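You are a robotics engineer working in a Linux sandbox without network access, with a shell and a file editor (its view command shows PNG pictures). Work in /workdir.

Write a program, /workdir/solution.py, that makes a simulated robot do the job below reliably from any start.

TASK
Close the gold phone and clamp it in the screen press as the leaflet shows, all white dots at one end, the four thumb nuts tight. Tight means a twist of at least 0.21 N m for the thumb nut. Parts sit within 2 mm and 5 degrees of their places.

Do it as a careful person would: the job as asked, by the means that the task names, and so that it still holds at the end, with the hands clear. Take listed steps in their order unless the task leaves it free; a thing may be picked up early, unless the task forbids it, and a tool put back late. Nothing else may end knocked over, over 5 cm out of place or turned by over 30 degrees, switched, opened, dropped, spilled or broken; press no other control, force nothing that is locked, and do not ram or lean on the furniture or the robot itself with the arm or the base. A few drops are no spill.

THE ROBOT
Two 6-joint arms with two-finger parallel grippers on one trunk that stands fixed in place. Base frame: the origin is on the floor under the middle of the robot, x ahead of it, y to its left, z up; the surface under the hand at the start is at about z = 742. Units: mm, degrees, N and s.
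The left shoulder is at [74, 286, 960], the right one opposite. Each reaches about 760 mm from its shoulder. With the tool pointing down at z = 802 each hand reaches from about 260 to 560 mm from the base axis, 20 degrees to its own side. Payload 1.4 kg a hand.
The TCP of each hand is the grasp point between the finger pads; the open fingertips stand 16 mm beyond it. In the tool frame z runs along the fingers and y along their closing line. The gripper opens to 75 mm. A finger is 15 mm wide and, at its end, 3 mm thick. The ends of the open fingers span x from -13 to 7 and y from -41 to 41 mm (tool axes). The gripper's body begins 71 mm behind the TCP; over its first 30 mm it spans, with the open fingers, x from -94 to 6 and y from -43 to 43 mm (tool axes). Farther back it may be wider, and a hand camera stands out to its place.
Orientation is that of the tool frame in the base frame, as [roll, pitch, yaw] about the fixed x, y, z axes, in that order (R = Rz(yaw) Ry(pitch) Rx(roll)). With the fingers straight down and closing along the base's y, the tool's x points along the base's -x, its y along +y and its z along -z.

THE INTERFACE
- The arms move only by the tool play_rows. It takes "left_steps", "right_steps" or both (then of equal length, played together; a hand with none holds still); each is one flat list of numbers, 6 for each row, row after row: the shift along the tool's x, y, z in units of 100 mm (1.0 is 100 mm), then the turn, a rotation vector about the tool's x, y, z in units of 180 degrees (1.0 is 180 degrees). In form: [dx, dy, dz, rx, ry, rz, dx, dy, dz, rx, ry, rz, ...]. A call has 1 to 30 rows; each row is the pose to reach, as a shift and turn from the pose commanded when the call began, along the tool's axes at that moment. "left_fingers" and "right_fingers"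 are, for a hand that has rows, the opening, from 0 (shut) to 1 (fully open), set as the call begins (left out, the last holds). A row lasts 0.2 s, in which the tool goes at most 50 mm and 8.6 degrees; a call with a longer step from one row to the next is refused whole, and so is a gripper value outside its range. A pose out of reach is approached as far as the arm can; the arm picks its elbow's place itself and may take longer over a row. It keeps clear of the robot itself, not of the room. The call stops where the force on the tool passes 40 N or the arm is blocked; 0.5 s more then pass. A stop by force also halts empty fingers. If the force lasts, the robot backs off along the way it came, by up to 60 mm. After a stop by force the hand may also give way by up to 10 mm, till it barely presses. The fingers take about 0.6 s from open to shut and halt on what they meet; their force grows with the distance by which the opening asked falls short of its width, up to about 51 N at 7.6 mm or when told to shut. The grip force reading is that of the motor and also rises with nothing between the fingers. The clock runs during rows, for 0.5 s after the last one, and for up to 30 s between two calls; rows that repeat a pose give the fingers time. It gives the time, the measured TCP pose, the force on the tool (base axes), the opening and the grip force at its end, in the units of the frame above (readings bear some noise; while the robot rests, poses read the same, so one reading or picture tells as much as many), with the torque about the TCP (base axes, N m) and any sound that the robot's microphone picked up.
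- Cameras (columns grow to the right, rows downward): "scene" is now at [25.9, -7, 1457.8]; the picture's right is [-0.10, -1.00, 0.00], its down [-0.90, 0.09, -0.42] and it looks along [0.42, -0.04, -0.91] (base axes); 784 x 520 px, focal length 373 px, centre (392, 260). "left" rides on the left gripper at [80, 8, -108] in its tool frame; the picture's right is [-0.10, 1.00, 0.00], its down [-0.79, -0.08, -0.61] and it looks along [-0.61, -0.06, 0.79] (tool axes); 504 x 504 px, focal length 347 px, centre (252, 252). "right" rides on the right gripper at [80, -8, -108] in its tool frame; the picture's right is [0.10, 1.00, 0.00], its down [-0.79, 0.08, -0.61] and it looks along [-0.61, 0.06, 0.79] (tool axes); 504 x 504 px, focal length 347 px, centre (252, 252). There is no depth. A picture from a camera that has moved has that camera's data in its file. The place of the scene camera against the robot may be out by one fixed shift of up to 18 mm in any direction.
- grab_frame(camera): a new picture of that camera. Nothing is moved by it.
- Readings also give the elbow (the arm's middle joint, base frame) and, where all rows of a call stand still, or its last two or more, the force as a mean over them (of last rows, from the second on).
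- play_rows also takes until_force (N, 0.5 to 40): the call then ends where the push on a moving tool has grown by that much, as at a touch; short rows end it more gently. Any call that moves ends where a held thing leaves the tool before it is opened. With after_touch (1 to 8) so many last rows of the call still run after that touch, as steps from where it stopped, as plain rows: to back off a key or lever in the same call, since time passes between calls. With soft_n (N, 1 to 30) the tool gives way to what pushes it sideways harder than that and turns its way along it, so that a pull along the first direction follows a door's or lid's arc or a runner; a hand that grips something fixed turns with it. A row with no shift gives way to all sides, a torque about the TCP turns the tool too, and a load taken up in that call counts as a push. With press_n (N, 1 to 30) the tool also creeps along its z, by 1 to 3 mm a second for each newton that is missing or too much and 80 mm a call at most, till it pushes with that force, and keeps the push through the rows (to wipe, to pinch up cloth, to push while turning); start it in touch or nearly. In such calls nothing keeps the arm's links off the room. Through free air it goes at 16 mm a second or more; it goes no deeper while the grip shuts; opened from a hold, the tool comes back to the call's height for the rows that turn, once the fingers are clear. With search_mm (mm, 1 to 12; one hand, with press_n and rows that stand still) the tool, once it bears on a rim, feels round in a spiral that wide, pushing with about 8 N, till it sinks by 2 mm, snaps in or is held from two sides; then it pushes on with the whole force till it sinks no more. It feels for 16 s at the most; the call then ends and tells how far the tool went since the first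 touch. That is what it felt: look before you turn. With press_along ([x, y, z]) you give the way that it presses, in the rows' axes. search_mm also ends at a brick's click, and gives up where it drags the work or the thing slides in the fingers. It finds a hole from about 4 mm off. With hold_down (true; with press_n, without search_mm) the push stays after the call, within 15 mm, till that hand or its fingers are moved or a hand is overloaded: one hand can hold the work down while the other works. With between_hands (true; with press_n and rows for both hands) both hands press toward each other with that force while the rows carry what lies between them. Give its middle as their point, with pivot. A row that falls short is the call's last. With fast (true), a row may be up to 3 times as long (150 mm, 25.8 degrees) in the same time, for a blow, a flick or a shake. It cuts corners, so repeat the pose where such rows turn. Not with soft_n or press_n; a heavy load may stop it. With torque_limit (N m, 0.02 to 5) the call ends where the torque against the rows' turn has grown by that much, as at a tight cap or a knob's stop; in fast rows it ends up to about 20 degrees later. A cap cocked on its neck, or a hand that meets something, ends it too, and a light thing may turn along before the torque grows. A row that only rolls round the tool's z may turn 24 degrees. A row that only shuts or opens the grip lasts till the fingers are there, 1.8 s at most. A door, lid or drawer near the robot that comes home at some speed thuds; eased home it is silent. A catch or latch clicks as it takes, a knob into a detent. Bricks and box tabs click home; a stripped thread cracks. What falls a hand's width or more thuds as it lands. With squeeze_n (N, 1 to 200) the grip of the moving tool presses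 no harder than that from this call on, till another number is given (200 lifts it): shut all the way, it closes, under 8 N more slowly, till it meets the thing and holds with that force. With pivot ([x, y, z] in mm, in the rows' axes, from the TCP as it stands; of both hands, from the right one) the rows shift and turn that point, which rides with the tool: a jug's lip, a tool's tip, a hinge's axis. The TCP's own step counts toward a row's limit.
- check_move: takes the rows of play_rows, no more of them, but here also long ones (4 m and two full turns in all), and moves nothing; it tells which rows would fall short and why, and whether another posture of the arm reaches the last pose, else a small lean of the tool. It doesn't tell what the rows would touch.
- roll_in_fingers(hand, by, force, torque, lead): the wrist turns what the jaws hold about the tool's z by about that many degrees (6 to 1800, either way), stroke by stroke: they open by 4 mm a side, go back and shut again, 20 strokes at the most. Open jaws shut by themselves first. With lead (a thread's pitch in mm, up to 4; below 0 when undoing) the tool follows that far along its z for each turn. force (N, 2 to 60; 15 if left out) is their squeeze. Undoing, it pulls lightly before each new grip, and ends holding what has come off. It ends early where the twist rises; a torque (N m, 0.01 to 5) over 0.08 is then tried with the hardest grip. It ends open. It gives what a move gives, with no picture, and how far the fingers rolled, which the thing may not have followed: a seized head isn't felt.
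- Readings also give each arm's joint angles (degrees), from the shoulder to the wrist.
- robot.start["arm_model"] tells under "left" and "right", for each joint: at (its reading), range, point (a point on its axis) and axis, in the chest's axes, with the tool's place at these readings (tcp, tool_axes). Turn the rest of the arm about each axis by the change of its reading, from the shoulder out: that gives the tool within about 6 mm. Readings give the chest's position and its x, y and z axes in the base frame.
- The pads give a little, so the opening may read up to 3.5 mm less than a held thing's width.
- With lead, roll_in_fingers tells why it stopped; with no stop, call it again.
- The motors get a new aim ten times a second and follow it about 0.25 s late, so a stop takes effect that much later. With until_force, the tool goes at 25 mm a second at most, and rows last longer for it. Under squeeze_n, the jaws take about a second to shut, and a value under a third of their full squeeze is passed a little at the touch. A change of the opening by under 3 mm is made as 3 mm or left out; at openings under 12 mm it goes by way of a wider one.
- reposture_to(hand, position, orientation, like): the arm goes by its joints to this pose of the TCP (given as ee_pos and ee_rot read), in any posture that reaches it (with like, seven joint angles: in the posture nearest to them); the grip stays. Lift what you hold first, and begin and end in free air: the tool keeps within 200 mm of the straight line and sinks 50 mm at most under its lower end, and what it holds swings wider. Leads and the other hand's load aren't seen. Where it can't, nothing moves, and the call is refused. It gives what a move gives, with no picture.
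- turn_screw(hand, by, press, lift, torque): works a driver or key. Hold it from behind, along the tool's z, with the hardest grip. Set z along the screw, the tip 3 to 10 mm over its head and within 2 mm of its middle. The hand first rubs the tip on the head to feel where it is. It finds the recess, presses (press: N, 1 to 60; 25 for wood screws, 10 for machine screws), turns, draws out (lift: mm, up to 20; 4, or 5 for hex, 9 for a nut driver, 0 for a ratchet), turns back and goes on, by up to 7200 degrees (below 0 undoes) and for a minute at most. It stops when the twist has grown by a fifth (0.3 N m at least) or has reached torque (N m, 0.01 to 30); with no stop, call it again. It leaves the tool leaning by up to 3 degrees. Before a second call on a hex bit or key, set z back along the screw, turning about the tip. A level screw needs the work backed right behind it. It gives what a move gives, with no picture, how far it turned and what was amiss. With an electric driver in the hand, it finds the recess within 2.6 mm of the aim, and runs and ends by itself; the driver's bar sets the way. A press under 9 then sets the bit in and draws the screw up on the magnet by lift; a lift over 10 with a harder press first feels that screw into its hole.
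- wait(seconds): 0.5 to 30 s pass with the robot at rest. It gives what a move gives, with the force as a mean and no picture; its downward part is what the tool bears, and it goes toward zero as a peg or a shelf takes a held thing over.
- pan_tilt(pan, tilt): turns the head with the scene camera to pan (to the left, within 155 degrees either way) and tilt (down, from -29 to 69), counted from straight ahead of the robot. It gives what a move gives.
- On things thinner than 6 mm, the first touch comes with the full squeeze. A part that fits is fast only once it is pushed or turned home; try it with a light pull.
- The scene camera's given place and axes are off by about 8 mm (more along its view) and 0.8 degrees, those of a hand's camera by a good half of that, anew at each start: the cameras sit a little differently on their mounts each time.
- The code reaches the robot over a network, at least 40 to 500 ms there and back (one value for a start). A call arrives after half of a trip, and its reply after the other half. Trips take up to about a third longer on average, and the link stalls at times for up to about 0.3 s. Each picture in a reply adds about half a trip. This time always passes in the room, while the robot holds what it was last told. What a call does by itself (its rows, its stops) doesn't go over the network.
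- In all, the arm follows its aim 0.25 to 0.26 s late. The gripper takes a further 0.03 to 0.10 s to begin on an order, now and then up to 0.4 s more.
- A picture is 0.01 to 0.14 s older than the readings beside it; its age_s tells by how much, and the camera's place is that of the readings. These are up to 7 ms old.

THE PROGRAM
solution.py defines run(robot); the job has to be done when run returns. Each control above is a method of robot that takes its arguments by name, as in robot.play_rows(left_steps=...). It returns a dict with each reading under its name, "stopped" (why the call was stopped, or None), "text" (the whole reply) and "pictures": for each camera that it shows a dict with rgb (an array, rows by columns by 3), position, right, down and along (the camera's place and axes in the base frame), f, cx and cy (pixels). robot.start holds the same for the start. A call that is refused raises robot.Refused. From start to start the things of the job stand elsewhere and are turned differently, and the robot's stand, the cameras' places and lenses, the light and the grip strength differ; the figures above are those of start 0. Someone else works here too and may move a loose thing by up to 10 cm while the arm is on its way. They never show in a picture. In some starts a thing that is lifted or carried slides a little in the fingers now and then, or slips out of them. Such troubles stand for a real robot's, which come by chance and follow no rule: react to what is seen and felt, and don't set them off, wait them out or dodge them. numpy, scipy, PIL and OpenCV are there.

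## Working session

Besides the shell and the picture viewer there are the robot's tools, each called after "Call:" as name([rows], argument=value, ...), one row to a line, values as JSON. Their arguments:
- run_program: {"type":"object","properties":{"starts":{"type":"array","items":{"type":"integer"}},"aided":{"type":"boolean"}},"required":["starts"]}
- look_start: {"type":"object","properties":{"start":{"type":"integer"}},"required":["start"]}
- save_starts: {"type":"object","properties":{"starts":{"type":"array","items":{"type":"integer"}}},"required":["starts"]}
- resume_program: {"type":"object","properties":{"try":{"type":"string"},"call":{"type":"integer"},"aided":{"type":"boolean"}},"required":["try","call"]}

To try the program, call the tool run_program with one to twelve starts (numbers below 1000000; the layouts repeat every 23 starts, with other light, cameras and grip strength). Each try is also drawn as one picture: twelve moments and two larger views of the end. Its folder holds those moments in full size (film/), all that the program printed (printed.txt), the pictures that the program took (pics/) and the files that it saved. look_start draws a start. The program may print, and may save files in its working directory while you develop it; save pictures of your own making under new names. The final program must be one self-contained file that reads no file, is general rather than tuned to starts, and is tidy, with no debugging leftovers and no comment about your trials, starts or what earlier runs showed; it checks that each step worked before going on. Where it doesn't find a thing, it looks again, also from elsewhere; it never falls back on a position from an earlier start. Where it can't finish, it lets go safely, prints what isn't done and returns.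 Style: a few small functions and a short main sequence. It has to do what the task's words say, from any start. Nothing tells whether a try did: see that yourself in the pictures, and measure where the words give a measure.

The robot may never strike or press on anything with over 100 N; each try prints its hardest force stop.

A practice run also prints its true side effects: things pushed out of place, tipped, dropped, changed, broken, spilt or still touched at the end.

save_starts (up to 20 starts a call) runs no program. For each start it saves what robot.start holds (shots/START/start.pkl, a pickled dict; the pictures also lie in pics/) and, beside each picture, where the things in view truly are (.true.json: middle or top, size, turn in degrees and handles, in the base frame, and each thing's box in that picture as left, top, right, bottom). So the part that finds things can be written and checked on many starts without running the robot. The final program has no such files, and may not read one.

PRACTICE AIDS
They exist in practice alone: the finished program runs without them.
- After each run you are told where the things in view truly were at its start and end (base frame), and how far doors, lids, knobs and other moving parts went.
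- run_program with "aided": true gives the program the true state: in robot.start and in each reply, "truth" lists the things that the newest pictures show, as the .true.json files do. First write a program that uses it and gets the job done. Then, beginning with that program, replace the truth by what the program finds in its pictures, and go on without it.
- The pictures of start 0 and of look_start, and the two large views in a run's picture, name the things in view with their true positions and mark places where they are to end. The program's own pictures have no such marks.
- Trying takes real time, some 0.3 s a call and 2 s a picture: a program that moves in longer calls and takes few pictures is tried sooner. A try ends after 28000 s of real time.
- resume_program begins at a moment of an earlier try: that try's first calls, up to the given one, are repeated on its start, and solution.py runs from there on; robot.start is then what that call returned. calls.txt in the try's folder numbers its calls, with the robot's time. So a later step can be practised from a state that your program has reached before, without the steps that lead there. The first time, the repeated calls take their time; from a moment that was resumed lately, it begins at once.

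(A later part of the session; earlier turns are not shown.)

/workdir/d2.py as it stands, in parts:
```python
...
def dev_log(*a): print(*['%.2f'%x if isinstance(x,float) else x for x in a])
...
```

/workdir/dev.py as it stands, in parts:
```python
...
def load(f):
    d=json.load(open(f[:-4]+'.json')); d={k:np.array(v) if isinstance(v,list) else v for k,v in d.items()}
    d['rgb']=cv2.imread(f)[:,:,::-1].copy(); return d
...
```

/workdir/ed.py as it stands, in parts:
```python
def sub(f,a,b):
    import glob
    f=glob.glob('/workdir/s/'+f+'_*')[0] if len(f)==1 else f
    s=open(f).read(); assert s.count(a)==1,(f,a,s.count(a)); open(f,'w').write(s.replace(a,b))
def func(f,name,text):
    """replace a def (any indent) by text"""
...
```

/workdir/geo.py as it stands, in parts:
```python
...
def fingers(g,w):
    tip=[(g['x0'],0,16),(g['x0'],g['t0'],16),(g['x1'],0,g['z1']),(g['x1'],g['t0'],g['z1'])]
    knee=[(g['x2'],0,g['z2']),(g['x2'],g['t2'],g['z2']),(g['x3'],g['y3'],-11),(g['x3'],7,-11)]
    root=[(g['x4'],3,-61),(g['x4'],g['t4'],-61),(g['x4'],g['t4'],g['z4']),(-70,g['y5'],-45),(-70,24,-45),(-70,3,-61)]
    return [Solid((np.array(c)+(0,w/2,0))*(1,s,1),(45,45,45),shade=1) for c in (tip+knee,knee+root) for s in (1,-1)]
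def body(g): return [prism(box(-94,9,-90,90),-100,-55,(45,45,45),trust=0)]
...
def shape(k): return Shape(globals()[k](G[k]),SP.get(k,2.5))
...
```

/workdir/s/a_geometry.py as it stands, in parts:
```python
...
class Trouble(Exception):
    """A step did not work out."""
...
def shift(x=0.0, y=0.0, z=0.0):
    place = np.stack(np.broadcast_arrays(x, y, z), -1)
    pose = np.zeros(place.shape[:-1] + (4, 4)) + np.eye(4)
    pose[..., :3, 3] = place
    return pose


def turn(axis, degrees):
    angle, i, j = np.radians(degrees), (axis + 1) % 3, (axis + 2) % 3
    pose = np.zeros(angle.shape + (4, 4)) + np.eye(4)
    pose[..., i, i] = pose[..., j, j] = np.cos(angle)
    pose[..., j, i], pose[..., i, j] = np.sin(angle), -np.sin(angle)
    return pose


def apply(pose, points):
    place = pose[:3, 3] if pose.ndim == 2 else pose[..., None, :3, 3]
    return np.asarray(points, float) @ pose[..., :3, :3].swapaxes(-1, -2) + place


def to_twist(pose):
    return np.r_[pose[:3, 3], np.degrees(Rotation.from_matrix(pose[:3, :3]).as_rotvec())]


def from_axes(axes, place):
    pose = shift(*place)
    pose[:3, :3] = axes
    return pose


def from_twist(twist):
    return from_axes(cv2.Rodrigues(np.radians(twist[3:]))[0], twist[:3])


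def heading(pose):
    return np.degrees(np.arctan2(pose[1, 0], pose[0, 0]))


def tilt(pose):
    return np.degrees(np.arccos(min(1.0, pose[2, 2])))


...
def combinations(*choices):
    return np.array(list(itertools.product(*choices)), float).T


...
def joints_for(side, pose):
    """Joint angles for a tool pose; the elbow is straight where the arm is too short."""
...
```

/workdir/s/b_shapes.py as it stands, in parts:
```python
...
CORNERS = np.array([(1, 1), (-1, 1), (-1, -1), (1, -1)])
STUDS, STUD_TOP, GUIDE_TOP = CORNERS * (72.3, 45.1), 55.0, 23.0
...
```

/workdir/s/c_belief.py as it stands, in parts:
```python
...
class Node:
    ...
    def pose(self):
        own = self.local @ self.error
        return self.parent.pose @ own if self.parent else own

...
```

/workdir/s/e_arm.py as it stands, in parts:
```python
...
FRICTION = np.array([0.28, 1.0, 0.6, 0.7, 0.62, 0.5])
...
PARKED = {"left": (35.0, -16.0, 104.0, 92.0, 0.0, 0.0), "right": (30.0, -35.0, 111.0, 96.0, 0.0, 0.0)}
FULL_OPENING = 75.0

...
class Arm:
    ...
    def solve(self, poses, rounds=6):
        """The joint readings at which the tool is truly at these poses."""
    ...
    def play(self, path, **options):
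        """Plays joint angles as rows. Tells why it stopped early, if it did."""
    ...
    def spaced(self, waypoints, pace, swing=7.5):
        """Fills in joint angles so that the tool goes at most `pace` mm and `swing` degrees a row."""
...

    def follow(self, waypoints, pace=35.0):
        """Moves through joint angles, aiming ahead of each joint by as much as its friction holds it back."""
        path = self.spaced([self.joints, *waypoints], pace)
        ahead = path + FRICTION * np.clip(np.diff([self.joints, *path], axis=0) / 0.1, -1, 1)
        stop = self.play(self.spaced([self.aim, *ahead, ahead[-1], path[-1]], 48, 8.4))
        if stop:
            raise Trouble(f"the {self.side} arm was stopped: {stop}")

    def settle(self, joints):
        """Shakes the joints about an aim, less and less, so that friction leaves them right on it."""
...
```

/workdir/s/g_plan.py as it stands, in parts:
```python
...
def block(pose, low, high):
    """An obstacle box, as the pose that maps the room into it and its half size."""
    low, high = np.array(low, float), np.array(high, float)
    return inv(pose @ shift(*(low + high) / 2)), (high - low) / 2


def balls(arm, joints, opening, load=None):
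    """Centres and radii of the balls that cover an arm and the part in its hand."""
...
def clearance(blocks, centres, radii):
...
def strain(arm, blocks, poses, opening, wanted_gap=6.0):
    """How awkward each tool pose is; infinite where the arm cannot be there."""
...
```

```bash
cd /workdir && cat s/f_bench.py s/g_plan.py s/h_skills.py devhead.py build.py d2.py ed.py sv.py
```

```text
# ---------------------------------------------------------------- the bench as the robot knows it

KINDS = ("base", "plate", "pad", "pad", "screen", "phone", "battery", "nut", "nut", "nut", "nut", "board")
RAIL_HEIGHT = 7.0
LYING = (4, 4, 0.1, 0.1, 0.1, 5)
PERCHED = (4, 4, 1.5, 2.5, 2.5, 5)
LEAST_MERIT = {"nut": 1.15, "battery": 1.05, "board": 0.85, "phone": 0.75}


class Bench:
    """The robot, the mat and the parts, and the ways to look at them."""

    def __init__(self, robot):
        self.robot, self.belief = robot, Belief()
        self.room = Node(self.belief, None, np.eye(4), np.zeros(6), DECK)
        self.arms = [Arm(robot, side, self.room) for side in SHOULDER]
        self.head = Node(self.belief, self.room, np.eye(4), np.zeros(6))
        self.mat, *self.parts = [Node(self.belief, self.room, shift(z=-SURFACE), np.zeros(6), SHAPES[kind], kind)
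                                 for kind in ("mat", *KINDS)]
        self.base = self.parts[0]

    def loose(self, kind):
        return [part for part in self.parts if part.kind == kind and part.parent is self.room]

    def scenery(self):
        hands = [node for arm in self.arms for node in (arm.tool, *arm.fingers)]
        return [self.mat, self.room, *hands, *[part for part in self.parts if part.pose[2, 3] > 0]]

    def picture(self, arm):
        travelled = norm((arm.joints - arm.pictured) * (1, 1, 0.5, 0.5, 0.5, 0.3))
        arm.tool.forget(min(1.0, 0.1 + travelled / 40), SLACK)
        arm.pictured = arm.joints
        return View(self.robot.grab_frame(camera=arm.side)["pictures"][arm.side], arm.camera)

    def track(self, view, schedule):
        things = self.scenery()
        wanted = [thing for thing in things if thing.kind != "robot" or thing.parent is view.camera.parent]
        align(view, things, wanted, schedule)
        dev_view(self, view)  #DEV

    def look(self, arm, schedule=NEAR):
        view = self.picture(arm)
        self.track(view, schedule)
        return view

    def overview(self, pan, down):
        self.robot.pan_tilt(pan=pan, tilt=down)
        self.robot.wait(seconds=0.5)
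        picture = self.robot.grab_frame(camera="scene")["pictures"]["scene"]
        self.head.hang(self.room, camera_pose(picture), (12, 12, 15, 0.6, 0.6, 0.6))
        return View(picture, self.head)

    def lay(self, part, pose):
        """Takes a part to lie at a pose: flat if that is all on the mat, else roughly so."""
        corners = apply(inv(self.mat.pose) @ pose, np.c_[CORNERS * part.shape.half, np.zeros(4)])
        flat = part is self.mat or (np.abs(corners) < (*(self.mat.shape.half + 3), 1)).all()
        part.hang(self.room, pose, LYING if flat else PERCHED)

    def on_bench(self, pose):
        x, y, _ = apply(inv(self.mat.pose), pose[:3, 3])
        return abs(x) < 210 and -320 < y < 290

    def find(self, view, part, around, radius):
        """Seeks a part in a view, near a point at the height of its foot. Tells whether it is there."""
        before = self.belief.save()
        ground = [self.mat] if part is not self.mat else []
        others = [thing for thing in self.scenery() if thing not in (part, self.mat) and thing.parent is not part]
        part.hang(self.room, shift(*around), LYING)
        guesses = [(likeness, pose) for likeness, pose in likely_poses(view, part, ground, others, radius, 12)
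                   if (self.on_bench(pose) if ground else pose[:2, 0] @ pose[:2, 3] > 0)]
        best, chosen = LEAST_MERIT.get(part.kind, 0.9), before
        for likeness, pose in guesses[:3]:
            if likeness > 0.7 * guesses[0][0]:
                self.lay(part, pose)
                align(view, self.scenery(), [part], NEAR if view.camera is not self.head or not ground else FINE)
                dev_log("find", part.kind, pose[:3, 3], heading(pose), part.match, part.seen, likeness)  #DEV
                if part.match + likeness > best and part.seen > 15:
                    best, chosen = part.match + likeness, self.belief.save()
                self.belief.restore(before)
        self.belief.restore(chosen)
        return chosen is not before


# ---------------------------------------------------------------- planning

FINGER_BALLS = np.array([(4, 1, 13, 3), (-3, 1, 13, 3), (3, 2, 3, 4), (-9, 2, 3, 4), (1, 4, -10, 6), (-19, 4, -10, 6),
                         (-2, 8, -28, 10), (-32, 10, -28, 11), (-5, 12, -50, 15), (-40, 12, -50, 15),
                         (-78, 5, -55, 17)], float)
HAND_BALLS = np.array([*[(x, y, -80, 23) for x in (-12, -76) for y in (-27, 27)], (-44, 0, -115, 36),
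                       (88, 0, -120, 24), (45, 0, -100, 15)], float)
ARM_BALLS = {3: np.array([(-30, 0, z, 45) for z in (60, 130, 200)], float),
             4: np.array([(0, 0, 0, 50), (0, 0, 74, 42), (-62, 0, 74, 45), (-50, 0, 25, 40)], float)}
LIFT = 40.0


def block(pose, low, high):
    """An obstacle box, as the pose that maps the room into it and its half size."""
    low, high = np.array(low, float), np.array(high, float)
    return inv(pose @ shift(*(low + high) / 2)), (high - low) / 2


def balls(arm, joints, opening, load=None):
    """Centres and radii of the balls that cover an arm and the part in its hand."""
    frames = arm.frames(joints)
    hand = [(FINGER_BALLS + (0, opening / 2, 0, 0)) * (1, way, 1, 1) for way in (1, -1)] + [HAND_BALLS]
    if load:
        points = combinations((-1, -0.5, 0, 0.5, 1), (-1, 0, 1), (1,)).T * (*load.shape.half, 2)
        hand.append(np.c_[apply(inv(arm.tool.pose) @ load.pose, points), np.full(len(points), 3)])
    groups = {**ARM_BALLS, 7: np.vstack(hand)}
    return (np.concatenate([apply(frames[link], group[:, :3]) for link, group in groups.items()], -2),
            np.concatenate([group[:, 3] for group in groups.values()]))


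def obstacles(bench, arm, skip=None, roomy=False):
    """Bench, wall, leaflet, the other arm and the parts. `roomy` fills the space between the studs."""
    mat, base = bench.mat.pose, bench.base.pose
    other = bench.arms[arm is bench.arms[0]]
    centres, radii = balls(other, np.array(PARKED[other.side]), FULL_OPENING)
    blocks = [block(mat, (-205, -330, -99), (500, 900, -5)), block(mat, (-205, 300, -9), (200, 900, 25)),
              block(mat, (-900, -600, -99), (900, -315, 900)),
              block(mat @ shift(x=180) @ turn(Y, 27), (0, -330, 0), (200, 900, 300)),
              block(np.eye(4), (-200, -440, 850), (160, 440, 900)),
              block(np.eye(4), (centres - radii[:, None]).min(0), (centres + radii[:, None]).max(0)),
              block(base, (-90, -61, 0), (90, 61, STUD_TOP if roomy else 10)),
              *[block(base @ shift(*stud), (-4, -4, 0), (4, 4, STUD_TOP - 8)) for stud in STUDS],
              *[block(base @ shift(*corner * (57, 24)), (-10, -10, 0), (10, 10, GUIDE_TOP)) for corner in CORNERS
                if skip and skip.kind in ("pad", "phone")]]
    for part in bench.parts[1:]:
        if part is not skip and part.parent is bench.room:
            corners = np.vstack([solid.corners for solid in part.shape.solids])
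            bodies = [solid.corners for solid in part.shape.solids[:2]] if part.kind == "plate" else [corners]
            blocks += [block(part.pose, body.min(0) - (0, 0, 10), body.max(0)) for body in bodies]
    return blocks


def clearance(blocks, centres, radii):
    least = np.full(centres.shape[:-2], np.inf)
    for into, half in blocks:
        beyond = np.abs(apply(into, centres) * 1.0) - half
        distance = norm(np.maximum(beyond, 0), axis=-1) + np.minimum(beyond.max(-1), 0)
        least = np.minimum(least, (distance - radii).min(-1))
    return least


def strain(arm, blocks, poses, opening, wanted_gap=6.0):
    """How awkward each tool pose is; infinite where the arm cannot be there."""
    joints = arm.solve(poses, 3)
    margin = np.minimum(joints - JOINT_LOW, JOINT_HIGH - joints)
    cost = (np.maximum(0, 1 - margin / (8, 8, 16, 8, 30, 8)) ** 2).sum(-1) + (joints[..., 4] / 70) ** 2
    gap, possible = np.full(cost.shape, -1.0), (margin > 0).all(-1)
    gap[possible] = clearance(blocks, *balls(arm, joints[possible], opening))
    return np.where(gap > 0, cost + 2 * np.maximum(0, 1 - gap / wanted_gap) ** 2, np.inf)


def raised(arm, pose, height):
    """Joint angles over a pose; where the arm is too short for that, it swings up from the shoulder."""
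    joints = arm.solve(shift(z=height) @ pose)
    if (joints > JOINT_LOW - 2).all() and (joints < JOINT_HIGH + 1).all():
        return joints
    reach = norm(pose[:2, 3] - SHOULDER[arm.side][:2]) - CRANK
    return arm.solve(pose) - (0, np.degrees(height / reach), 0, 0, 0, 0)


def route(bench, arm, goal, load=None, wanted_gap=22.0):
    """Joint angles that lead to a goal, with the hand lifted and drawn in as far as the obstacles need."""
    share = np.linspace(0, 1, 25)
    rise, fold, ramp, delay = combinations((0, 3, 6, 10, 15, 22, 32, 45), (0, 0.7, 1.3, 1.9), (0.17, 0.5), (0, 0.15))
    ahead = np.clip((share - delay[:, None]) / (1 - 2 * delay[:, None]), 0, 1)
    bulge = np.minimum(1, np.minimum(share, 1 - share) / ramp[:, None]) * rise[:, None]
    lift = np.outer(fold, (0, 0, 1, -1, 0, 0)) + (0, -1, 0, 1, 0, 0)
    paths = arm.joints + ahead[..., None] * (goal - arm.joints) + bulge[..., None] * lift[:, None]
    paths = np.clip(paths, JOINT_LOW - 2, JOINT_HIGH + 1)
    centres, radii = balls(arm, paths, arm.opening, load)
    gap = clearance(obstacles(bench, arm, load, roomy=True), centres, radii)
    steps = norm(np.diff(centres, axis=1), axis=-1).max(-1)
    cost = (steps * (1 + 30 * np.maximum(0, 1 - np.minimum(gap[:, 1:], gap[:, :-1]) / wanted_gap) ** 2)).sum(1)
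    best = cost.argmin()
    dev_log("route", rise[best], fold[best], gap[best].min(), gap[best, [0, -1]])  #DEV
    if gap[best].min() < min(0, gap[best, 0], gap[best, -1]) - 2:
        raise Trouble(f"the {arm.side} arm has no free way")
    bends = norm(np.diff(paths[best], 2, axis=0), axis=1) > 1e-6
    return [*paths[best, 1:-1][bends], goal]


# ---------------------------------------------------------------- looking round

HEAD_POSES = ((10, 55), (20, 60), (0, 50))


def travel(bench, arm, goal, load=None, wanted_gap=22.0):
    arm.follow(route(bench, arm, np.array(goal), load, wanted_gap))


def park(bench, arm):
    if np.abs(arm.joints - PARKED[arm.side]).max() > 5:
        travel(bench, arm, PARKED[arm.side], wanted_gap=40)


def fold_arms(bench):
    """Takes the arms out of the head's view, drawing each in before it turns."""
    for arm in bench.arms:
        arm.follow([np.r_[arm.joints[0], PARKED[arm.side][1:]], np.array(PARKED[arm.side])])


def survey(bench):
    """Finds the mat and all parts with the head camera."""
    missing = [bench.mat, *bench.parts]
    for pan, down in HEAD_POSES:
        view = bench.overview(pan, down)
        if bench.mat not in missing:
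            bench.track(view, NEAR)
        elif bench.find(view, bench.mat, (450, 100, SURFACE), 300):
            missing.remove(bench.mat)
        else:
            continue
        for part in list(missing):
            if bench.find(view, part, bench.mat.pose[:3, 3] + (0, 0, RAIL_HEIGHT * (part.kind == "screen")), 370):
                missing.remove(part)
        dev_view(bench, view)  #DEV
        if not missing:
            return
    raise Trouble("not found: " + ", ".join(part.kind for part in missing))


def calibrate(bench, arm):
    """Looks at the parts with the wrist bent several ways, which teaches the arm's errors."""
    blocks = obstacles(bench, arm, roomy=True)
    wrists = ((0, 0, 0, 140), (20, 20, 50, 110), (-10, -20, -50, 110), (25, -15, 0, 100))
    for index, (lean, swing, roll, height) in enumerate(wrists):
        x, y = combinations(np.arange(-160, 120, 20), np.arange(-240, 200, 20))
        places = apply(bench.mat.pose, np.c_[x, y, np.full(len(x), height)])
        out = places - SHOULDER[arm.side]
        poses = (shift(*places.T) @ turn(Z, np.degrees(np.arctan2(out[:, 1], out[:, 0])))
                 @ turn(Y, 180.0 - lean) @ turn(X, float(swing)) @ turn(Z, float(roll)))
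        sights = apply(inv(poses @ arm.camera.local), [part.pose[:3, 3] for part in bench.parts])
        off = norm(sights[..., :2] / np.maximum(sights[..., 2:], 1) - (0, -0.3), axis=-1)
        shown = np.exp(-(off / 0.45) ** 2) @ [norm(part.shape.half) for part in bench.parts]
        cost = strain(arm, blocks, poses, FULL_OPENING, 70) * 100 - shown
        if np.isfinite(cost.min()):
            travel(bench, arm, arm.solve(poses[cost.argmin()]), wanted_gap=50)
            arm.grip((FULL_OPENING, 25, 50, FULL_OPENING)[index])
            arm.settle(arm.aim)
            view = bench.picture(arm)
            if not index:
                align(view, [arm.tool, *arm.fingers], arm.fingers, NEAR)
            bench.track(view, WIDE)


import pickle as _pk, time as _tm, os as _os
np.set_printoptions(precision=2, suppress=True, linewidth=200)
_DEV = dict(calls=0, pics=0, t=0.0, truth=None)
def _fmt(a):
    if isinstance(a, (float, np.floating)): return '%.2f' % a
    return str(a)
def dev_log(*a):
    with open('log.txt', 'a') as f: f.write('[%d %.0fs] ' % (_DEV['calls'], _DEV['t']) + ' '.join(_fmt(x) for x in a) + '\n')
def dev_view(bench, view):
    dev_log('  pic', _DEV['pics'], ' '.join('%s:%.2f/%.0f' % (t.kind[:5], t.match, t.seen) for t in bench.scenery() if t.seen > 5 and (t.kind != 'robot' or t.parent is view.camera.parent)))
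    with open('views.pkl', 'ab') as f:
        _pk.dump(dict(call=_DEV['calls'], pic=_DEV['pics'], camera=view.camera.pose, things=[(t.kind if t.kind != 'robot' else {id(PALM): 'palm', id(DECK): 'deck', id(FINGERS[1]): 'f1', id(FINGERS[-1]): 'f-1'}[id(t.shape)], t.pose, t.match, t.seen, bench.belief.nodes.index(t), t.parent and bench.belief.nodes.index(t.parent)) for t in bench.scenery()]), f)
def dev_state(bench):
    N = bench.belief.nodes
    return dict(cov=bench.belief.cov.astype(np.float64), nodes=[(n.parent and N.index(n.parent), n.local, n.error) for n in N], arms=[{k: v for k, v in a.__dict__.items() if isinstance(v, (np.ndarray, float, int))} for a in bench.arms], dev=dict(_DEV))
def dev_load(bench, s):
    N = bench.belief.nodes
    bench.belief.cov = s['cov'].copy()
    for n, (p, l, e) in zip(N, s['nodes']): n.parent, n.local, n.error = (None if p is None else N[p]), l, e
    for a, d in zip(bench.arms, s['arms']): a.__dict__.update(d)
    _DEV.update(s['dev'])
def dev_mark(bench, name):
    dev_log('MARK', name)
    _pk.dump(dev_state(bench), open('mark_%d.pkl' % _DEV['calls'], 'wb'))
class DevRobot:
    def __init__(s, robot):
        s._r, s.start, s.Refused = robot, robot.start, robot.Refused
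        with open('calls.pkl', 'ab') as f: _pk.dump(('start', {}, dict(robot.start), 0), f)
    def __getattr__(s, name):
        def call(**kw):
            r = getattr(s._r, name)(**kw)
            _DEV['calls'] += 1; _DEV['t'] = r.get('time_s', _DEV['t']); _DEV['pics'] += name == 'grab_frame'
            s.last = r
            with open('calls.pkl', 'ab') as f: _pk.dump((name, kw, dict(r), _DEV['calls']), f)
            if r.get('stopped'): dev_log('STOPPED', r['stopped'])
            for line in r.get('text', '').split('\n'):
                if 'sound' in line or 'out of reach' in line: dev_log('TEXT', line[:300])
            return r
        return call
"""build.py [final | extra files...]"""
import sys,glob
src=''.join(open(f).read() for f in sorted(glob.glob('/workdir/s/[a-z]_*.py')))
if sys.argv[1:]==['final']:
    src=''.join(l for l in src.splitlines(True) if '#DEV' not in l)
else:
    src+=open('/workdir/devhead.py').read()+''.join('\n'+open(f).read() for f in sys.argv[1:])
open('/workdir/solution.py','w').write(src); compile(src,'solution.py','exec')
import json,pickle,glob,time,sys,os
from mont import mont
for _f in sorted(glob.glob('/workdir/s/[a-y]_*.py')): exec(compile(open(_f).read(),_f,'exec'))
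np.set_printoptions(precision=2,suppress=True,linewidth=200)
def campose(p):
    U,_,V=np.linalg.svd(np.stack([p['right'],p['down'],p['along']],1)); return from_axes(U@V,p['position'])
def draw(view,things,wanted=None,scale=2,crop=None):
    im=cv2.resize(view.rgb[:,:,::-1].astype(np.uint8),None,fx=scale,fy=scale,interpolation=cv2.INTER_CUBIC)
    E=Edges(view,things,wanted or [t for t in things if len(t.shape.samples)],1,3)
    if len(E.owner):
      off,q=E.nearest(np.zeros(len(E.owner)),1)
      for p,o,qq in zip((E.pixels+.5)*scale,off,q):
        cv2.circle(im,(int(p[0]),int(p[1])),0 if scale<3 else 1,(0,255,0) if abs(o)<1.3 and qq>.5 else (255,0,255),-1)
    if crop: im=im[int(crop[2]*scale):int(crop[3]*scale),int(crop[0]*scale):int(crop[1]*scale)].copy()
    return im
def truth_of(things):
    return [(t['name'].split()[-1],shift(*t['centre'][:2],t['foot_top_z'][0])@turn(Z,t['yaw'])) for t in things if 'tablet' not in t['name'] and t['name'].split()[-1] in SHAPES]
def loadall(f):
    out=[]
    with open(f,'rb') as h:
        while True:
            try: out.append(pickle.load(h))
            except Exception: return out
def rundir(run): return sorted(glob.glob(f'/workdir/runs/{run}*'))[0] if not os.path.isdir(f'/workdir/runs/{run}') else f'/workdir/runs/{run}'
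def calls(run): return loadall(rundir(run)+'/calls.pkl')
def dev_log(*a): print(*['%.2f'%x if isinstance(x,float) else x for x in a])
def dev_view(*a): pass
def dev_mark(*a): pass
def static(run):
    """views of a run: {pic no: (view, things)} as the program believed after the picture"""
    C={c[3]:c for c in calls(run)}; out={}
    S=dict(SHAPES,palm=PALM,deck=DECK,**{'f1':FINGERS[1],'f-1':FINGERS[-1]})
    for v in loadall(rundir(run)+'/views.pkl'):
        k=v['call']
        while C[k][0]!='grab_frame': k-=1
        out[v['pic']]=(v,list(C[k][2]['pictures'].values())[0])
    def get(i):
        v,p=out[i]; B=Belief(); cam=Node(B,None,v['camera'],[0]*6); T=[]
        for kind,pose,m,s,idx,par in v['things']:
            t=Node(B,None,pose,[0]*6,S[kind],kind if kind in SHAPES else 'robot'); t.match,t.seen,t.idx,t.par,t.name=m,s,idx,par,kind; T.append(t)
        return View(p,cam),T
    get.keys=list(out); get.raw=out
    return get
def meas(r,side): return from_axes(Rotation.from_euler('xyz',r[side+'_ee_rot'],degrees=True).as_matrix(),r[side+'_ee_pos'])
def chain(run,side):
    C=calls(run); cmd=meas(C[0][2],side); out=[]; q=joints_for(side,cmd)
    for name,kw,r,n in C[1:]:
        if name=='play_rows' and side+'_steps' in kw:
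            rows=np.reshape(kw[side+'_steps'],(-1,6))*np.repeat((100,180),3)
            P=np.array([cmd]+[cmd@from_twist(x) for x in rows]); cmd=P[-1]
            if 'now the measured' in r['text']: cmd=meas(r,side)
            out.append(dict(n=n,Q=joints_for(side,P),q0=q,q=joints_for(side,meas(r,side)),r=r,kw=kw)); q=out[-1]['q']
    return out
def torques(side,q,r):
    L=list(itertools.accumulate(link_steps(side,q),np.matmul)); p=L[-1][:3,3]
    F,M=np.array(r[side+'_wrist_force']),np.array(r[side+'_torque'])
    return np.array([L[k+1][:3,AXES[k]]@(M+np.cross(p-L[k+1][:3,3],F)/1000) for k in range(6)])
def fineq(r,side='left'):
    j=np.array(r[side+'_joint angles']); s=-1 if side=='left' else 1
    q=np.array([s*j[0],j[1],j[3]-13.76,j[4]+13.76,s*(j[5]-90),s*j[6]]); T=tool_pose(side,q)
    J=np.array([to_twist(inv(T)@tool_pose(side,q+.01*e))/.01 for e in np.eye(6)]).T
    return q+np.linalg.solve(J.T@J+np.eye(6),J.T@to_twist(inv(T)@meas(r,side)))
def plot(series,out='/workdir/pics/m.png',w=1500,h=170):
    ims=[]
    for name,Y in series:
        Y=np.array(Y,float); im=np.full((h,w,3),255,np.uint8); lo,hi=Y.min(),Y.max(); sc=(h-14)/(hi-lo+1e-9)
        cv2.line(im,(0,int(h-7+lo*sc)),(w,int(h-7+lo*sc)),(200,200,200)); cv2.line(im,(0,h-1),(w,h-1),(0,0,0))
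        for y,c in zip(Y,[(255,0,0),(0,0,255),(0,160,0),(0,0,0)]):
            p=np.c_[np.linspace(5,w-5,len(y)),h-7-(y-lo)*sc].astype(int); cv2.polylines(im,[p],False,c,1,cv2.LINE_AA)
            for x in p: cv2.circle(im,tuple(map(int,x)),2,c,-1)
        cv2.putText(im,'%s %.2f..%.2f'%(name,lo,hi),(w-220,14),0,.5,(0,0,0)); ims.append(im)
    cv2.imwrite(out,np.vstack(ims))
def sub(f,a,b):
    import glob
    f=glob.glob('/workdir/s/'+f+'_*')[0] if len(f)==1 else f
    s=open(f).read(); assert s.count(a)==1,(f,a,s.count(a)); open(f,'w').write(s.replace(a,b))
def func(f,name,text):
    """replace a def (any indent) by text"""
    import glob,re
    f=glob.glob('/workdir/s/'+f+'_*')[0] if len(f)==1 else f
    L=open(f).read().split('\n'); I=[i for i,l in enumerate(L) if re.match(r'\s*(def|class) '+name+r'[(:]',l)]; assert len(I)==1,(name,I)
    i=I[0]; ind=len(L[i])-len(L[i].lstrip()); j=i+1
    while j<len(L) and (not L[j].strip() or len(L[j])-len(L[j].lstrip())>ind): j+=1
    while not L[j-1].strip(): j-=1
    if not text:
        while j<len(L)-1 and not L[j].strip(): j+=1
    open(f,'w').write('\n'.join(L[:i]+(text.strip('\n').split('\n') if text else [])+L[j:]))
"""sv.py run cols scale [crop=x0,x1,y0,y1] [raw] pics..."""
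from d2 import *
run,cols,scale=sys.argv[1],int(sys.argv[2]),float(sys.argv[3]); a=sys.argv[4:]; crop=None; raw=False
if a[0].startswith('crop='): crop=[int(x) for x in a.pop(0)[5:].split(',')]
if a[0]=='raw': raw=True; a.pop(0)
g=static(run); ims=[]
for i in map(int,a):
    if i not in g.keys: continue
    v,T=g(i)
    if raw:
        im=cv2.resize(v.rgb[:,:,::-1].astype(np.uint8),None,fx=scale,fy=scale,interpolation=cv2.INTER_CUBIC)
        if crop: im=im[int(crop[2]*scale):int(crop[3]*scale),int(crop[0]*scale):int(crop[1]*scale)].copy()
    else: im=draw(v,T,scale=scale,crop=crop)
    cv2.putText(im,str(i),(4,16),0,.6,(0,255,255),2); ims.append(im)
cv2.imwrite('/workdir/pics/m.png',mont(ims,cols))
```

```bash
cd /workdir; cat x2.py; cat t8.py; ls runs/014_start3; tail -5 runs/014_start3/calls.txt
```

```text
def run(robot):
    robot = DevRobot(robot)
    bench = Bench(robot)
    fold_arms(bench)
    arm = bench.arms[0]
    R = turn(Z, 15.)[:3, :3]
    for name, n1, end, n2, gain in (('a', 14, .01, 2, .7), ('b', 22, .005, 4, 1.), ('c', 8, .03, 1, .5)):
        rng = np.random.default_rng(0)
        for k in range(7):
            q0 = np.array([-15., 45, 45, 75, 0, 10]) + (k - 2) * np.array([0, -5, 9, -6, 0, 0]) + rng.normal(0, [2, 1, 1, 3, 10, 30]); P = tool_pose('left', q0)
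            arm.follow([joints_for('left', shift(z=20) @ P)])
            a = arm.aim
            arm.play(q0 + np.outer(np.r_[np.geomspace(1, end, n1)[1:], 0], a - q0))
            H = []
            for i in range(14):
                e = to_twist(inv(arm.measured) @ P); w = R @ (arm.measured - P)[:3, 3]
                H.append(np.r_[w, e[3:]])
                if norm(w[:2]) < .4 and abs(w[2]) < 1 and abs(e[5]) < .3: break
                e = np.sign(e) * np.maximum(0, abs(e) - (0, 0, .3, .3, .3, .1))
                a = arm.aim; b = joints_for('left', arm.command @ from_twist(gain * e))
                arm.play(b + np.outer(np.r_[.5 ** np.arange(1, n2), 0], a - b))
            H = np.array(H); dev_log(name, int(q0[2]), H[0], len(H) - 1, norm(H[:, :2], axis=1).round(1), 'z', abs(H[:, 2]).max())
from d2 import *
class Fake:
    def __init__(s,run):
        s.C=calls(run); s.start=s.C[0][2]; s.i=0
    def __getattr__(s,name):
        def call(**kw):
            s.i+=1
            while s.C[s.i][0]!=name: s.i+=1
            return s.C[s.i][2]
        return call
if __name__=='__main__':
    r=Fake(sys.argv[1]); b=Bench(r); fold_arms(b); survey(b)
calls.pkl
calls.txt
film
film.png
log.txt
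pics
printed.txt
solution.py
251 364.7 s play_rows
252 365.6 s play_rows
253 366.5 s play_rows
254 367.4 s play_rows
255 368.3 s play_rows
```

View /workdir/start0/pics/000_scene.png

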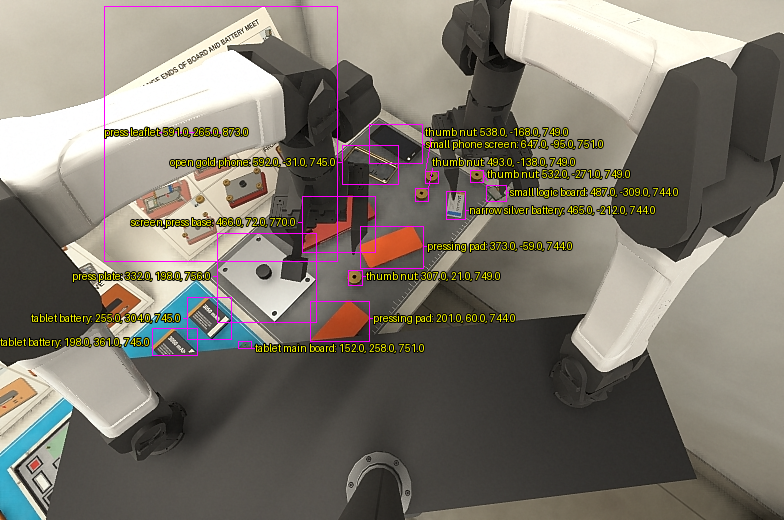

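```bash
cd /workdir
python3 - <<'E'
from ed import *
func('e','follow','''
    def follow(self, waypoints, pace=35.0):
        """Moves through joint angles, aiming ahead of each joint by most of what its friction holds it back."""
        path = self.spaced([self.joints, *waypoints], pace)
        ahead = path + 0.7 * FRICTION * np.clip(np.diff([self.joints, *path], axis=0) / 0.1, -1, 1)
        stop = self.play(self.spaced([self.aim, *ahead], 48, 8.4))
        if stop:
            raise Trouble(f"the {self.side} arm was stopped: {stop}")
''')
func('e','settle','''
    def miss(self, pose):
        """Shift and turn, in the room's axes, from where the tool truly is to a pose."""
        tool = self.tool.pose
        return np.r_[pose[:3, 3] - tool[:3, 3], to_twist(pose @ inv(tool))[3:]]

    def push(self, twist, rows=2):
        """Shifts and turns the aim, in the room's axes, easing out."""
        goal = from_axes(from_twist(twist)[:3, :3] @ self.command[:3, :3], self.command[:3, 3] + twist[:3])
        joints = joints_for(self.side, goal)
        return self.play(joints + np.outer(np.linspace(1, 0, rows + 1)[1:] ** 1.5, self.aim - joints))

    def steer(self, pose, tolerance, tries=12):
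        """Goes straight to a pose and corrects the aim until the readings agree. Tells whether they do."""
        if norm(self.miss(pose)) > 8:
            self.follow([self.solve(pose)], pace=4)
        for _ in range(tries):
            miss = self.miss(pose)
            dev_log("    steer", miss)  #DEV
            if norm(miss * (1, 1, 0.5, 0.4, 0.4, 0.8)) < tolerance:
                return True
            self.push(0.7 * np.clip(miss - np.clip(miss, -UNHEEDED, UNHEEDED), -6, 6))
        return False
''')
sub('e','FULL_OPENING = 75.0','UNHEEDED = np.array([0, 0, 0.3, 0.3, 0.3, 0.1])\nFULL_OPENING = 75.0')
sub('g','''.sum(-1) + (joints[..., 4] / 70) ** 2
''','''.sum(-1) + (joints[..., 4] / 70) ** 2
    cost += (np.maximum(0, 55 - joints[..., 2]) / 45) ** 2
''')
sub('g','beyond = np.abs(apply(into, centres) * 1.0) - half','beyond = np.abs(apply(into, centres)) - half')
open('s/g_plan.py','a').write('''

def holds_on(part):
    """Tool poses, in a part's frame, that hold it across its width, and how poor a hold each one is."""
    step = {"nut": 30, "plate": 30, "board": 90}.get(part.kind, 180)
    spare = part.shape.half[0] - 17
    offsets = np.linspace(-spare, spare, 7) if step == 180 else (0,)
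    offset, azimuth, lean = combinations(offsets, np.arange(0, 360, step), np.arange(-24, 49, 8))
    tip = np.where(lean > 0, 7, -5) * np.sin(np.radians(lean))
    holds = (shift(offset, 0, TIP_HEIGHT.get(part.kind, 0.0) + tip) @ turn(Z, azimuth) @ turn(Y, 180 - lean)
             @ shift(z=-16))
    blind = np.cos(np.radians(azimuth)) ** 2 * (part.kind == "plate")
    return holds, (offset / 50) ** 2 + ((lean - 4) / 30) ** 2 + blind


def width_in(part, hold):
    """A part's width between the fingers."""
    return ROUND_WIDTH.get(part.kind) or 2 * part.shape.half[np.abs(hold[:2, 1]).argmax()]


def free_spots(bench, part, count=90):
    """Poses on the mat with room round the part."""
    x, y, angle = combinations(np.arange(-160, 161, 16), np.arange(-260, 261, 20), np.arange(0, 360, 15))
    spots = shift(x, y, 0) @ turn(Z, angle)
    outline = combinations(np.linspace(-1, 1, 7), np.linspace(-1, 1, 4), (1,)).T * (*part.shape.half, 3)
    spots = bench.mat.pose @ spots[(np.abs(apply(spots, outline))[..., :2] < bench.mat.shape.half - 4).all((1, 2))]
    spots = np.random.default_rng(len(spots)).permutation(spots)[:5000]
    gap = clearance(part_blocks(bench, part, roomy=True), apply(spots, outline), 0)
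    return spots[np.argsort(-np.minimum(gap, 22), kind="stable")[:min(count, (gap > 8).sum())]]


def plan_transfer(bench, part, places):
    """The arm, hold and pose for the next move of a part: one of its places, or a spot for a better hold."""
    holds, poor = holds_on(part)
    width = max(width_in(part, hold) for hold in holds)

    def efforts(poses, spare):
        return np.stack([strain(arm, obstacles(bench, arm, part), poses[:, None] @ holds, width + spare)
                         for arm in bench.arms], 1) + poor / 2

    taking, placing = efforts(part.pose[None], 10), efforts(places, 4) + poor
    stops, costs = places, taking + placing
    if costs.min() > taking.min() + placing.min() + DETOUR or not np.isfinite(costs.min()):
        spots = free_spots(bench, part)
        there = efforts(spots, 14)
        onward = np.minimum((there + placing.min(0)).min((1, 2)), there.min((1, 2)) + placing.min() + 3 * DETOUR)
        stops, costs = np.vstack([stops, spots]), np.vstack([costs, taking + there + onward[:, None, None] + DETOUR])
    if not np.isfinite(costs.min()):
        raise Trouble(f"the {part.kind} cannot be reached")
    stop, arm, hold = np.unravel_index(costs.argmin(), costs.shape)
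    dev_log("plan", part.kind, bench.arms[arm].side, "direct" if stop < len(places) else "via", "off %.0f az %.0f lean %.0f" % (holds[hold][0, 3], heading(holds[hold]), 180 - tilt(holds[hold])), taking.min(), placing.min(), costs.min(), bench.arms[arm].solve(part.pose @ holds[hold]).round(), bench.arms[arm].solve(stops[stop] @ holds[hold]).round())  #DEV
    return bench.arms[arm], holds[hold], stops[stop]
''')
func('g','obstacles','''
def part_blocks(bench, skip, roomy):
    """The press and the loose parts. `roomy` fills the space between the studs."""
    base = bench.base.pose
    blocks = [block(base, (-90, -61, 0), (90, 61, STUD_TOP if roomy else 8)),
              *[block(base @ shift(*stud), (-4, -4, 0), (4, 4, STUD_TOP - 8)) for stud in STUDS],
              *[block(base @ shift(*corner * (57, 24)), (-10, -10, 0), (10, 10, GUIDE_TOP)) for corner in CORNERS
                if skip and skip.kind in ("pad", "phone")]]
    for part in bench.parts[1:]:
        if part is not skip and part.parent is bench.room:
            corners = np.vstack([solid.corners for solid in part.shape.solids])
            bodies = [solid.corners for solid in part.shape.solids[:2]] if part.kind == "plate" else [corners]
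            blocks += [block(part.pose, body.min(0) - (0, 0, 10), body.max(0)) for body in bodies]
    return blocks


def obstacles(bench, arm, skip=None, roomy=False):
    """Bench, wall, leaflet, the robot's deck, the other arm and the parts."""
    mat, other = bench.mat.pose, bench.arms[arm is bench.arms[0]]
    centres, radii = balls(other, np.array(PARKED[other.side]), FULL_OPENING)
    return [block(mat, (-205, -330, -99), (500, 900, -7)), block(mat, (-205, 300, -9), (200, 900, 25)),
            block(mat, (-900, -600, -99), (900, -315, 900)),
            block(mat @ shift(x=180) @ turn(Y, 27), (0, -330, 0), (200, 900, 300)),
            block(np.eye(4), (-200, -440, 850), (160, 440, 900)),
            block(np.eye(4), (centres - radii[:, None]).min(0), (centres + radii[:, None]).max(0)),
            *part_blocks(bench, skip, roomy)]
''')
sub('g','LIFT = 40.0','''TIP_HEIGHT = {"screen": -1.0, "plate": 7.0, "nut": 4.0}
ROUND_WIDTH = {"plate": 27.5, "nut": 28.0}
LIFT, DETOUR = 40.0, 1.5''')
E
cat tab.py; ls shots | head -30; ls shots/0 shots/0/pics; python3 -c "
import json;d=json.load(open('/workdir/shots/0/pics/000_scene.true.json'));print(type(d));print(json.dumps(d)[:3500])"
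```

```text
import json,glob,pickle,sys
for s in range(23):
    T={}
    for c in ['scene','left','right']:
        try: d=json.load(open(f'shots/{s}/pics/000_{c}.true.json'))
        except: continue
        for t in d['things']:
            T[(t['name'],tuple(t['centre']))]=t
    st=pickle.load(open(f'shots/{s}/start.pkl','rb'))
    print('==',s,st['left_ee_pos'],st['right_ee_pos'],st['head pan, tilt'])
    out=[]
    for k in sorted(T):
        t=T[k]
        if 'tablet' in t['name']: continue
        c=t['centre']
        out.append(f"{t['name']}({c[0]:.0f},{c[1]:.0f},{t['foot_top_z'][0]:.0f};{t['yaw']:.0f})")
    print(' '.join(out))
0
1
10
11
12
13
14
15
16
17
18
19
2
20
21
22
3
4
5
6
7
8
9
shots/0:
pics
start.pkl

shots/0/pics:
000_left.json
000_left.png
000_left.true.json
000_right.json
000_right.png
000_right.true.json
000_scene.json
000_scene.png
000_scene.true.json
<class 'dict'>
{"time_s": 0.0, "things": [{"name": "screen press base", "centre": [466.0, 72.0, 770.0], "size": [180.0, 122.0, 55.0], "yaw": -66.0, "tilt": 0, "foot_top_z": [742.0, 797.0], "box": [302, 196, 375, 252]}, {"name": "pressing pad", "centre": [201.0, 60.0, 744.0], "size": [124.0, 58.0, 5.0], "yaw": -45.0, "tilt": 0, "foot_top_z": [742.0, 747.0], "box": [310, 301, 369, 341]}, {"name": "open gold phone", "centre": [592.0, -31.0, 745.0], "size": [124.0, 58.0, 7.0], "yaw": 53.0, "tilt": 0, "foot_top_z": [742.0, 749.0], "box": [342, 145, 398, 184]}, {"name": "small logic board", "centre": [487.0, -309.0, 744.0], "size": [30.0, 36.0, 4.0], "yaw": -64.0, "tilt": 0, "foot_top_z": [742.0, 746.0], "box": [486, 185, 506, 201]}, {"name": "narrow silver battery", "centre": [465.0, -212.0, 744.0], "size": [68.0, 34.0, 4.0], "yaw": 163.0, "tilt": 0, "foot_top_z": [742.0, 746.0], "box": [446, 191, 465,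 219]}, {"name": "small phone screen", "centre": [647.0, -95.0, 751.0], "size": [124.0, 58.0, 3.0], "yaw": 45.0, "tilt": 0, "foot_top_z": [749.0, 752.0], "box": [369, 124, 422, 163]}, {"name": "pressing pad", "centre": [373.0, -59.0, 744.0], "size": [124.0, 58.0, 5.0], "yaw": 108.0, "tilt": 0, "foot_top_z": [742.0, 747.0], "box": [360, 226, 423, 268]}, {"name": "press plate", "centre": [332.0, 198.0, 756.0], "size": [168.0, 112.0, 28.0], "yaw": 45.0, "tilt": 0, "foot_top_z": [742.0, 770.0], "box": [217, 233, 316, 322]}, {"name": "thumb nut", "centre": [493.0, -138.0, 749.0], "size": [28.0, 28.0, 15.0], "yaw": 6.0, "tilt": 0, "foot_top_z": [742.0, 757.0], "box": [415, 188, 428, 201]}, {"name": "thumb nut", "centre": [538.0, -168.0, 749.0], "size": [28.0, 28.0, 15.0], "yaw": 140.0, "tilt": 0, "foot_top_z": [742.0, 757.0], "box": [425, 171, 438, 183]}, {"name": "thumb nut", "centre": [532.0, -271.0, 749.0], "size": [28.0, 28.0, 15.0], "yaw": -129.0, "tilt": 0, "foot_top_z": [742.0, 757.0], "box": [470, 170, 483, 182]}, {"name": "thumb nut", "centre": [307.0, 21.0, 749.0], "size": [28.0, 28.0, 15.0], "yaw": 98.0, "tilt": 0, "foot_top_z": [742.0, 757.0], "box": [348, 270, 362, 285]}, {"name": "tablet main board", "centre": [152.0, 258.0, 751.0], "size": [110.0, 30.0, 4.0], "yaw": -45.0, "tilt": 0, "foot_top_z": [749.0, 753.0], "box": [238, 341, 251, 348]}, {"name": "tablet battery", "centre": [255.0, 304.0, 745.0], "size": [48.0, 74.0, 6.0], "yaw": -45.0, "tilt": 0, "foot_top_z": [742.0, 748.0], "box": [187, 297, 231, 339]}, {"name": "tablet battery", "centre": [198.0, 361.0, 745.0], "size": [48.0, 74.0, 6.0], "yaw": -45.0, "tilt": 0, "foot_top_z": [742.0, 748.0], "box": [152, 328, 197, 355]}, {"name": "press leaflet", "centre": [591.0, 265.0, 873.0], "size": [420.0, 193.0, 265.0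], "yaw": -48.0, "tilt": 0, "foot_top_z": [740.0, 1005.0], "box": [104, 6, 337, 261]}]}
```

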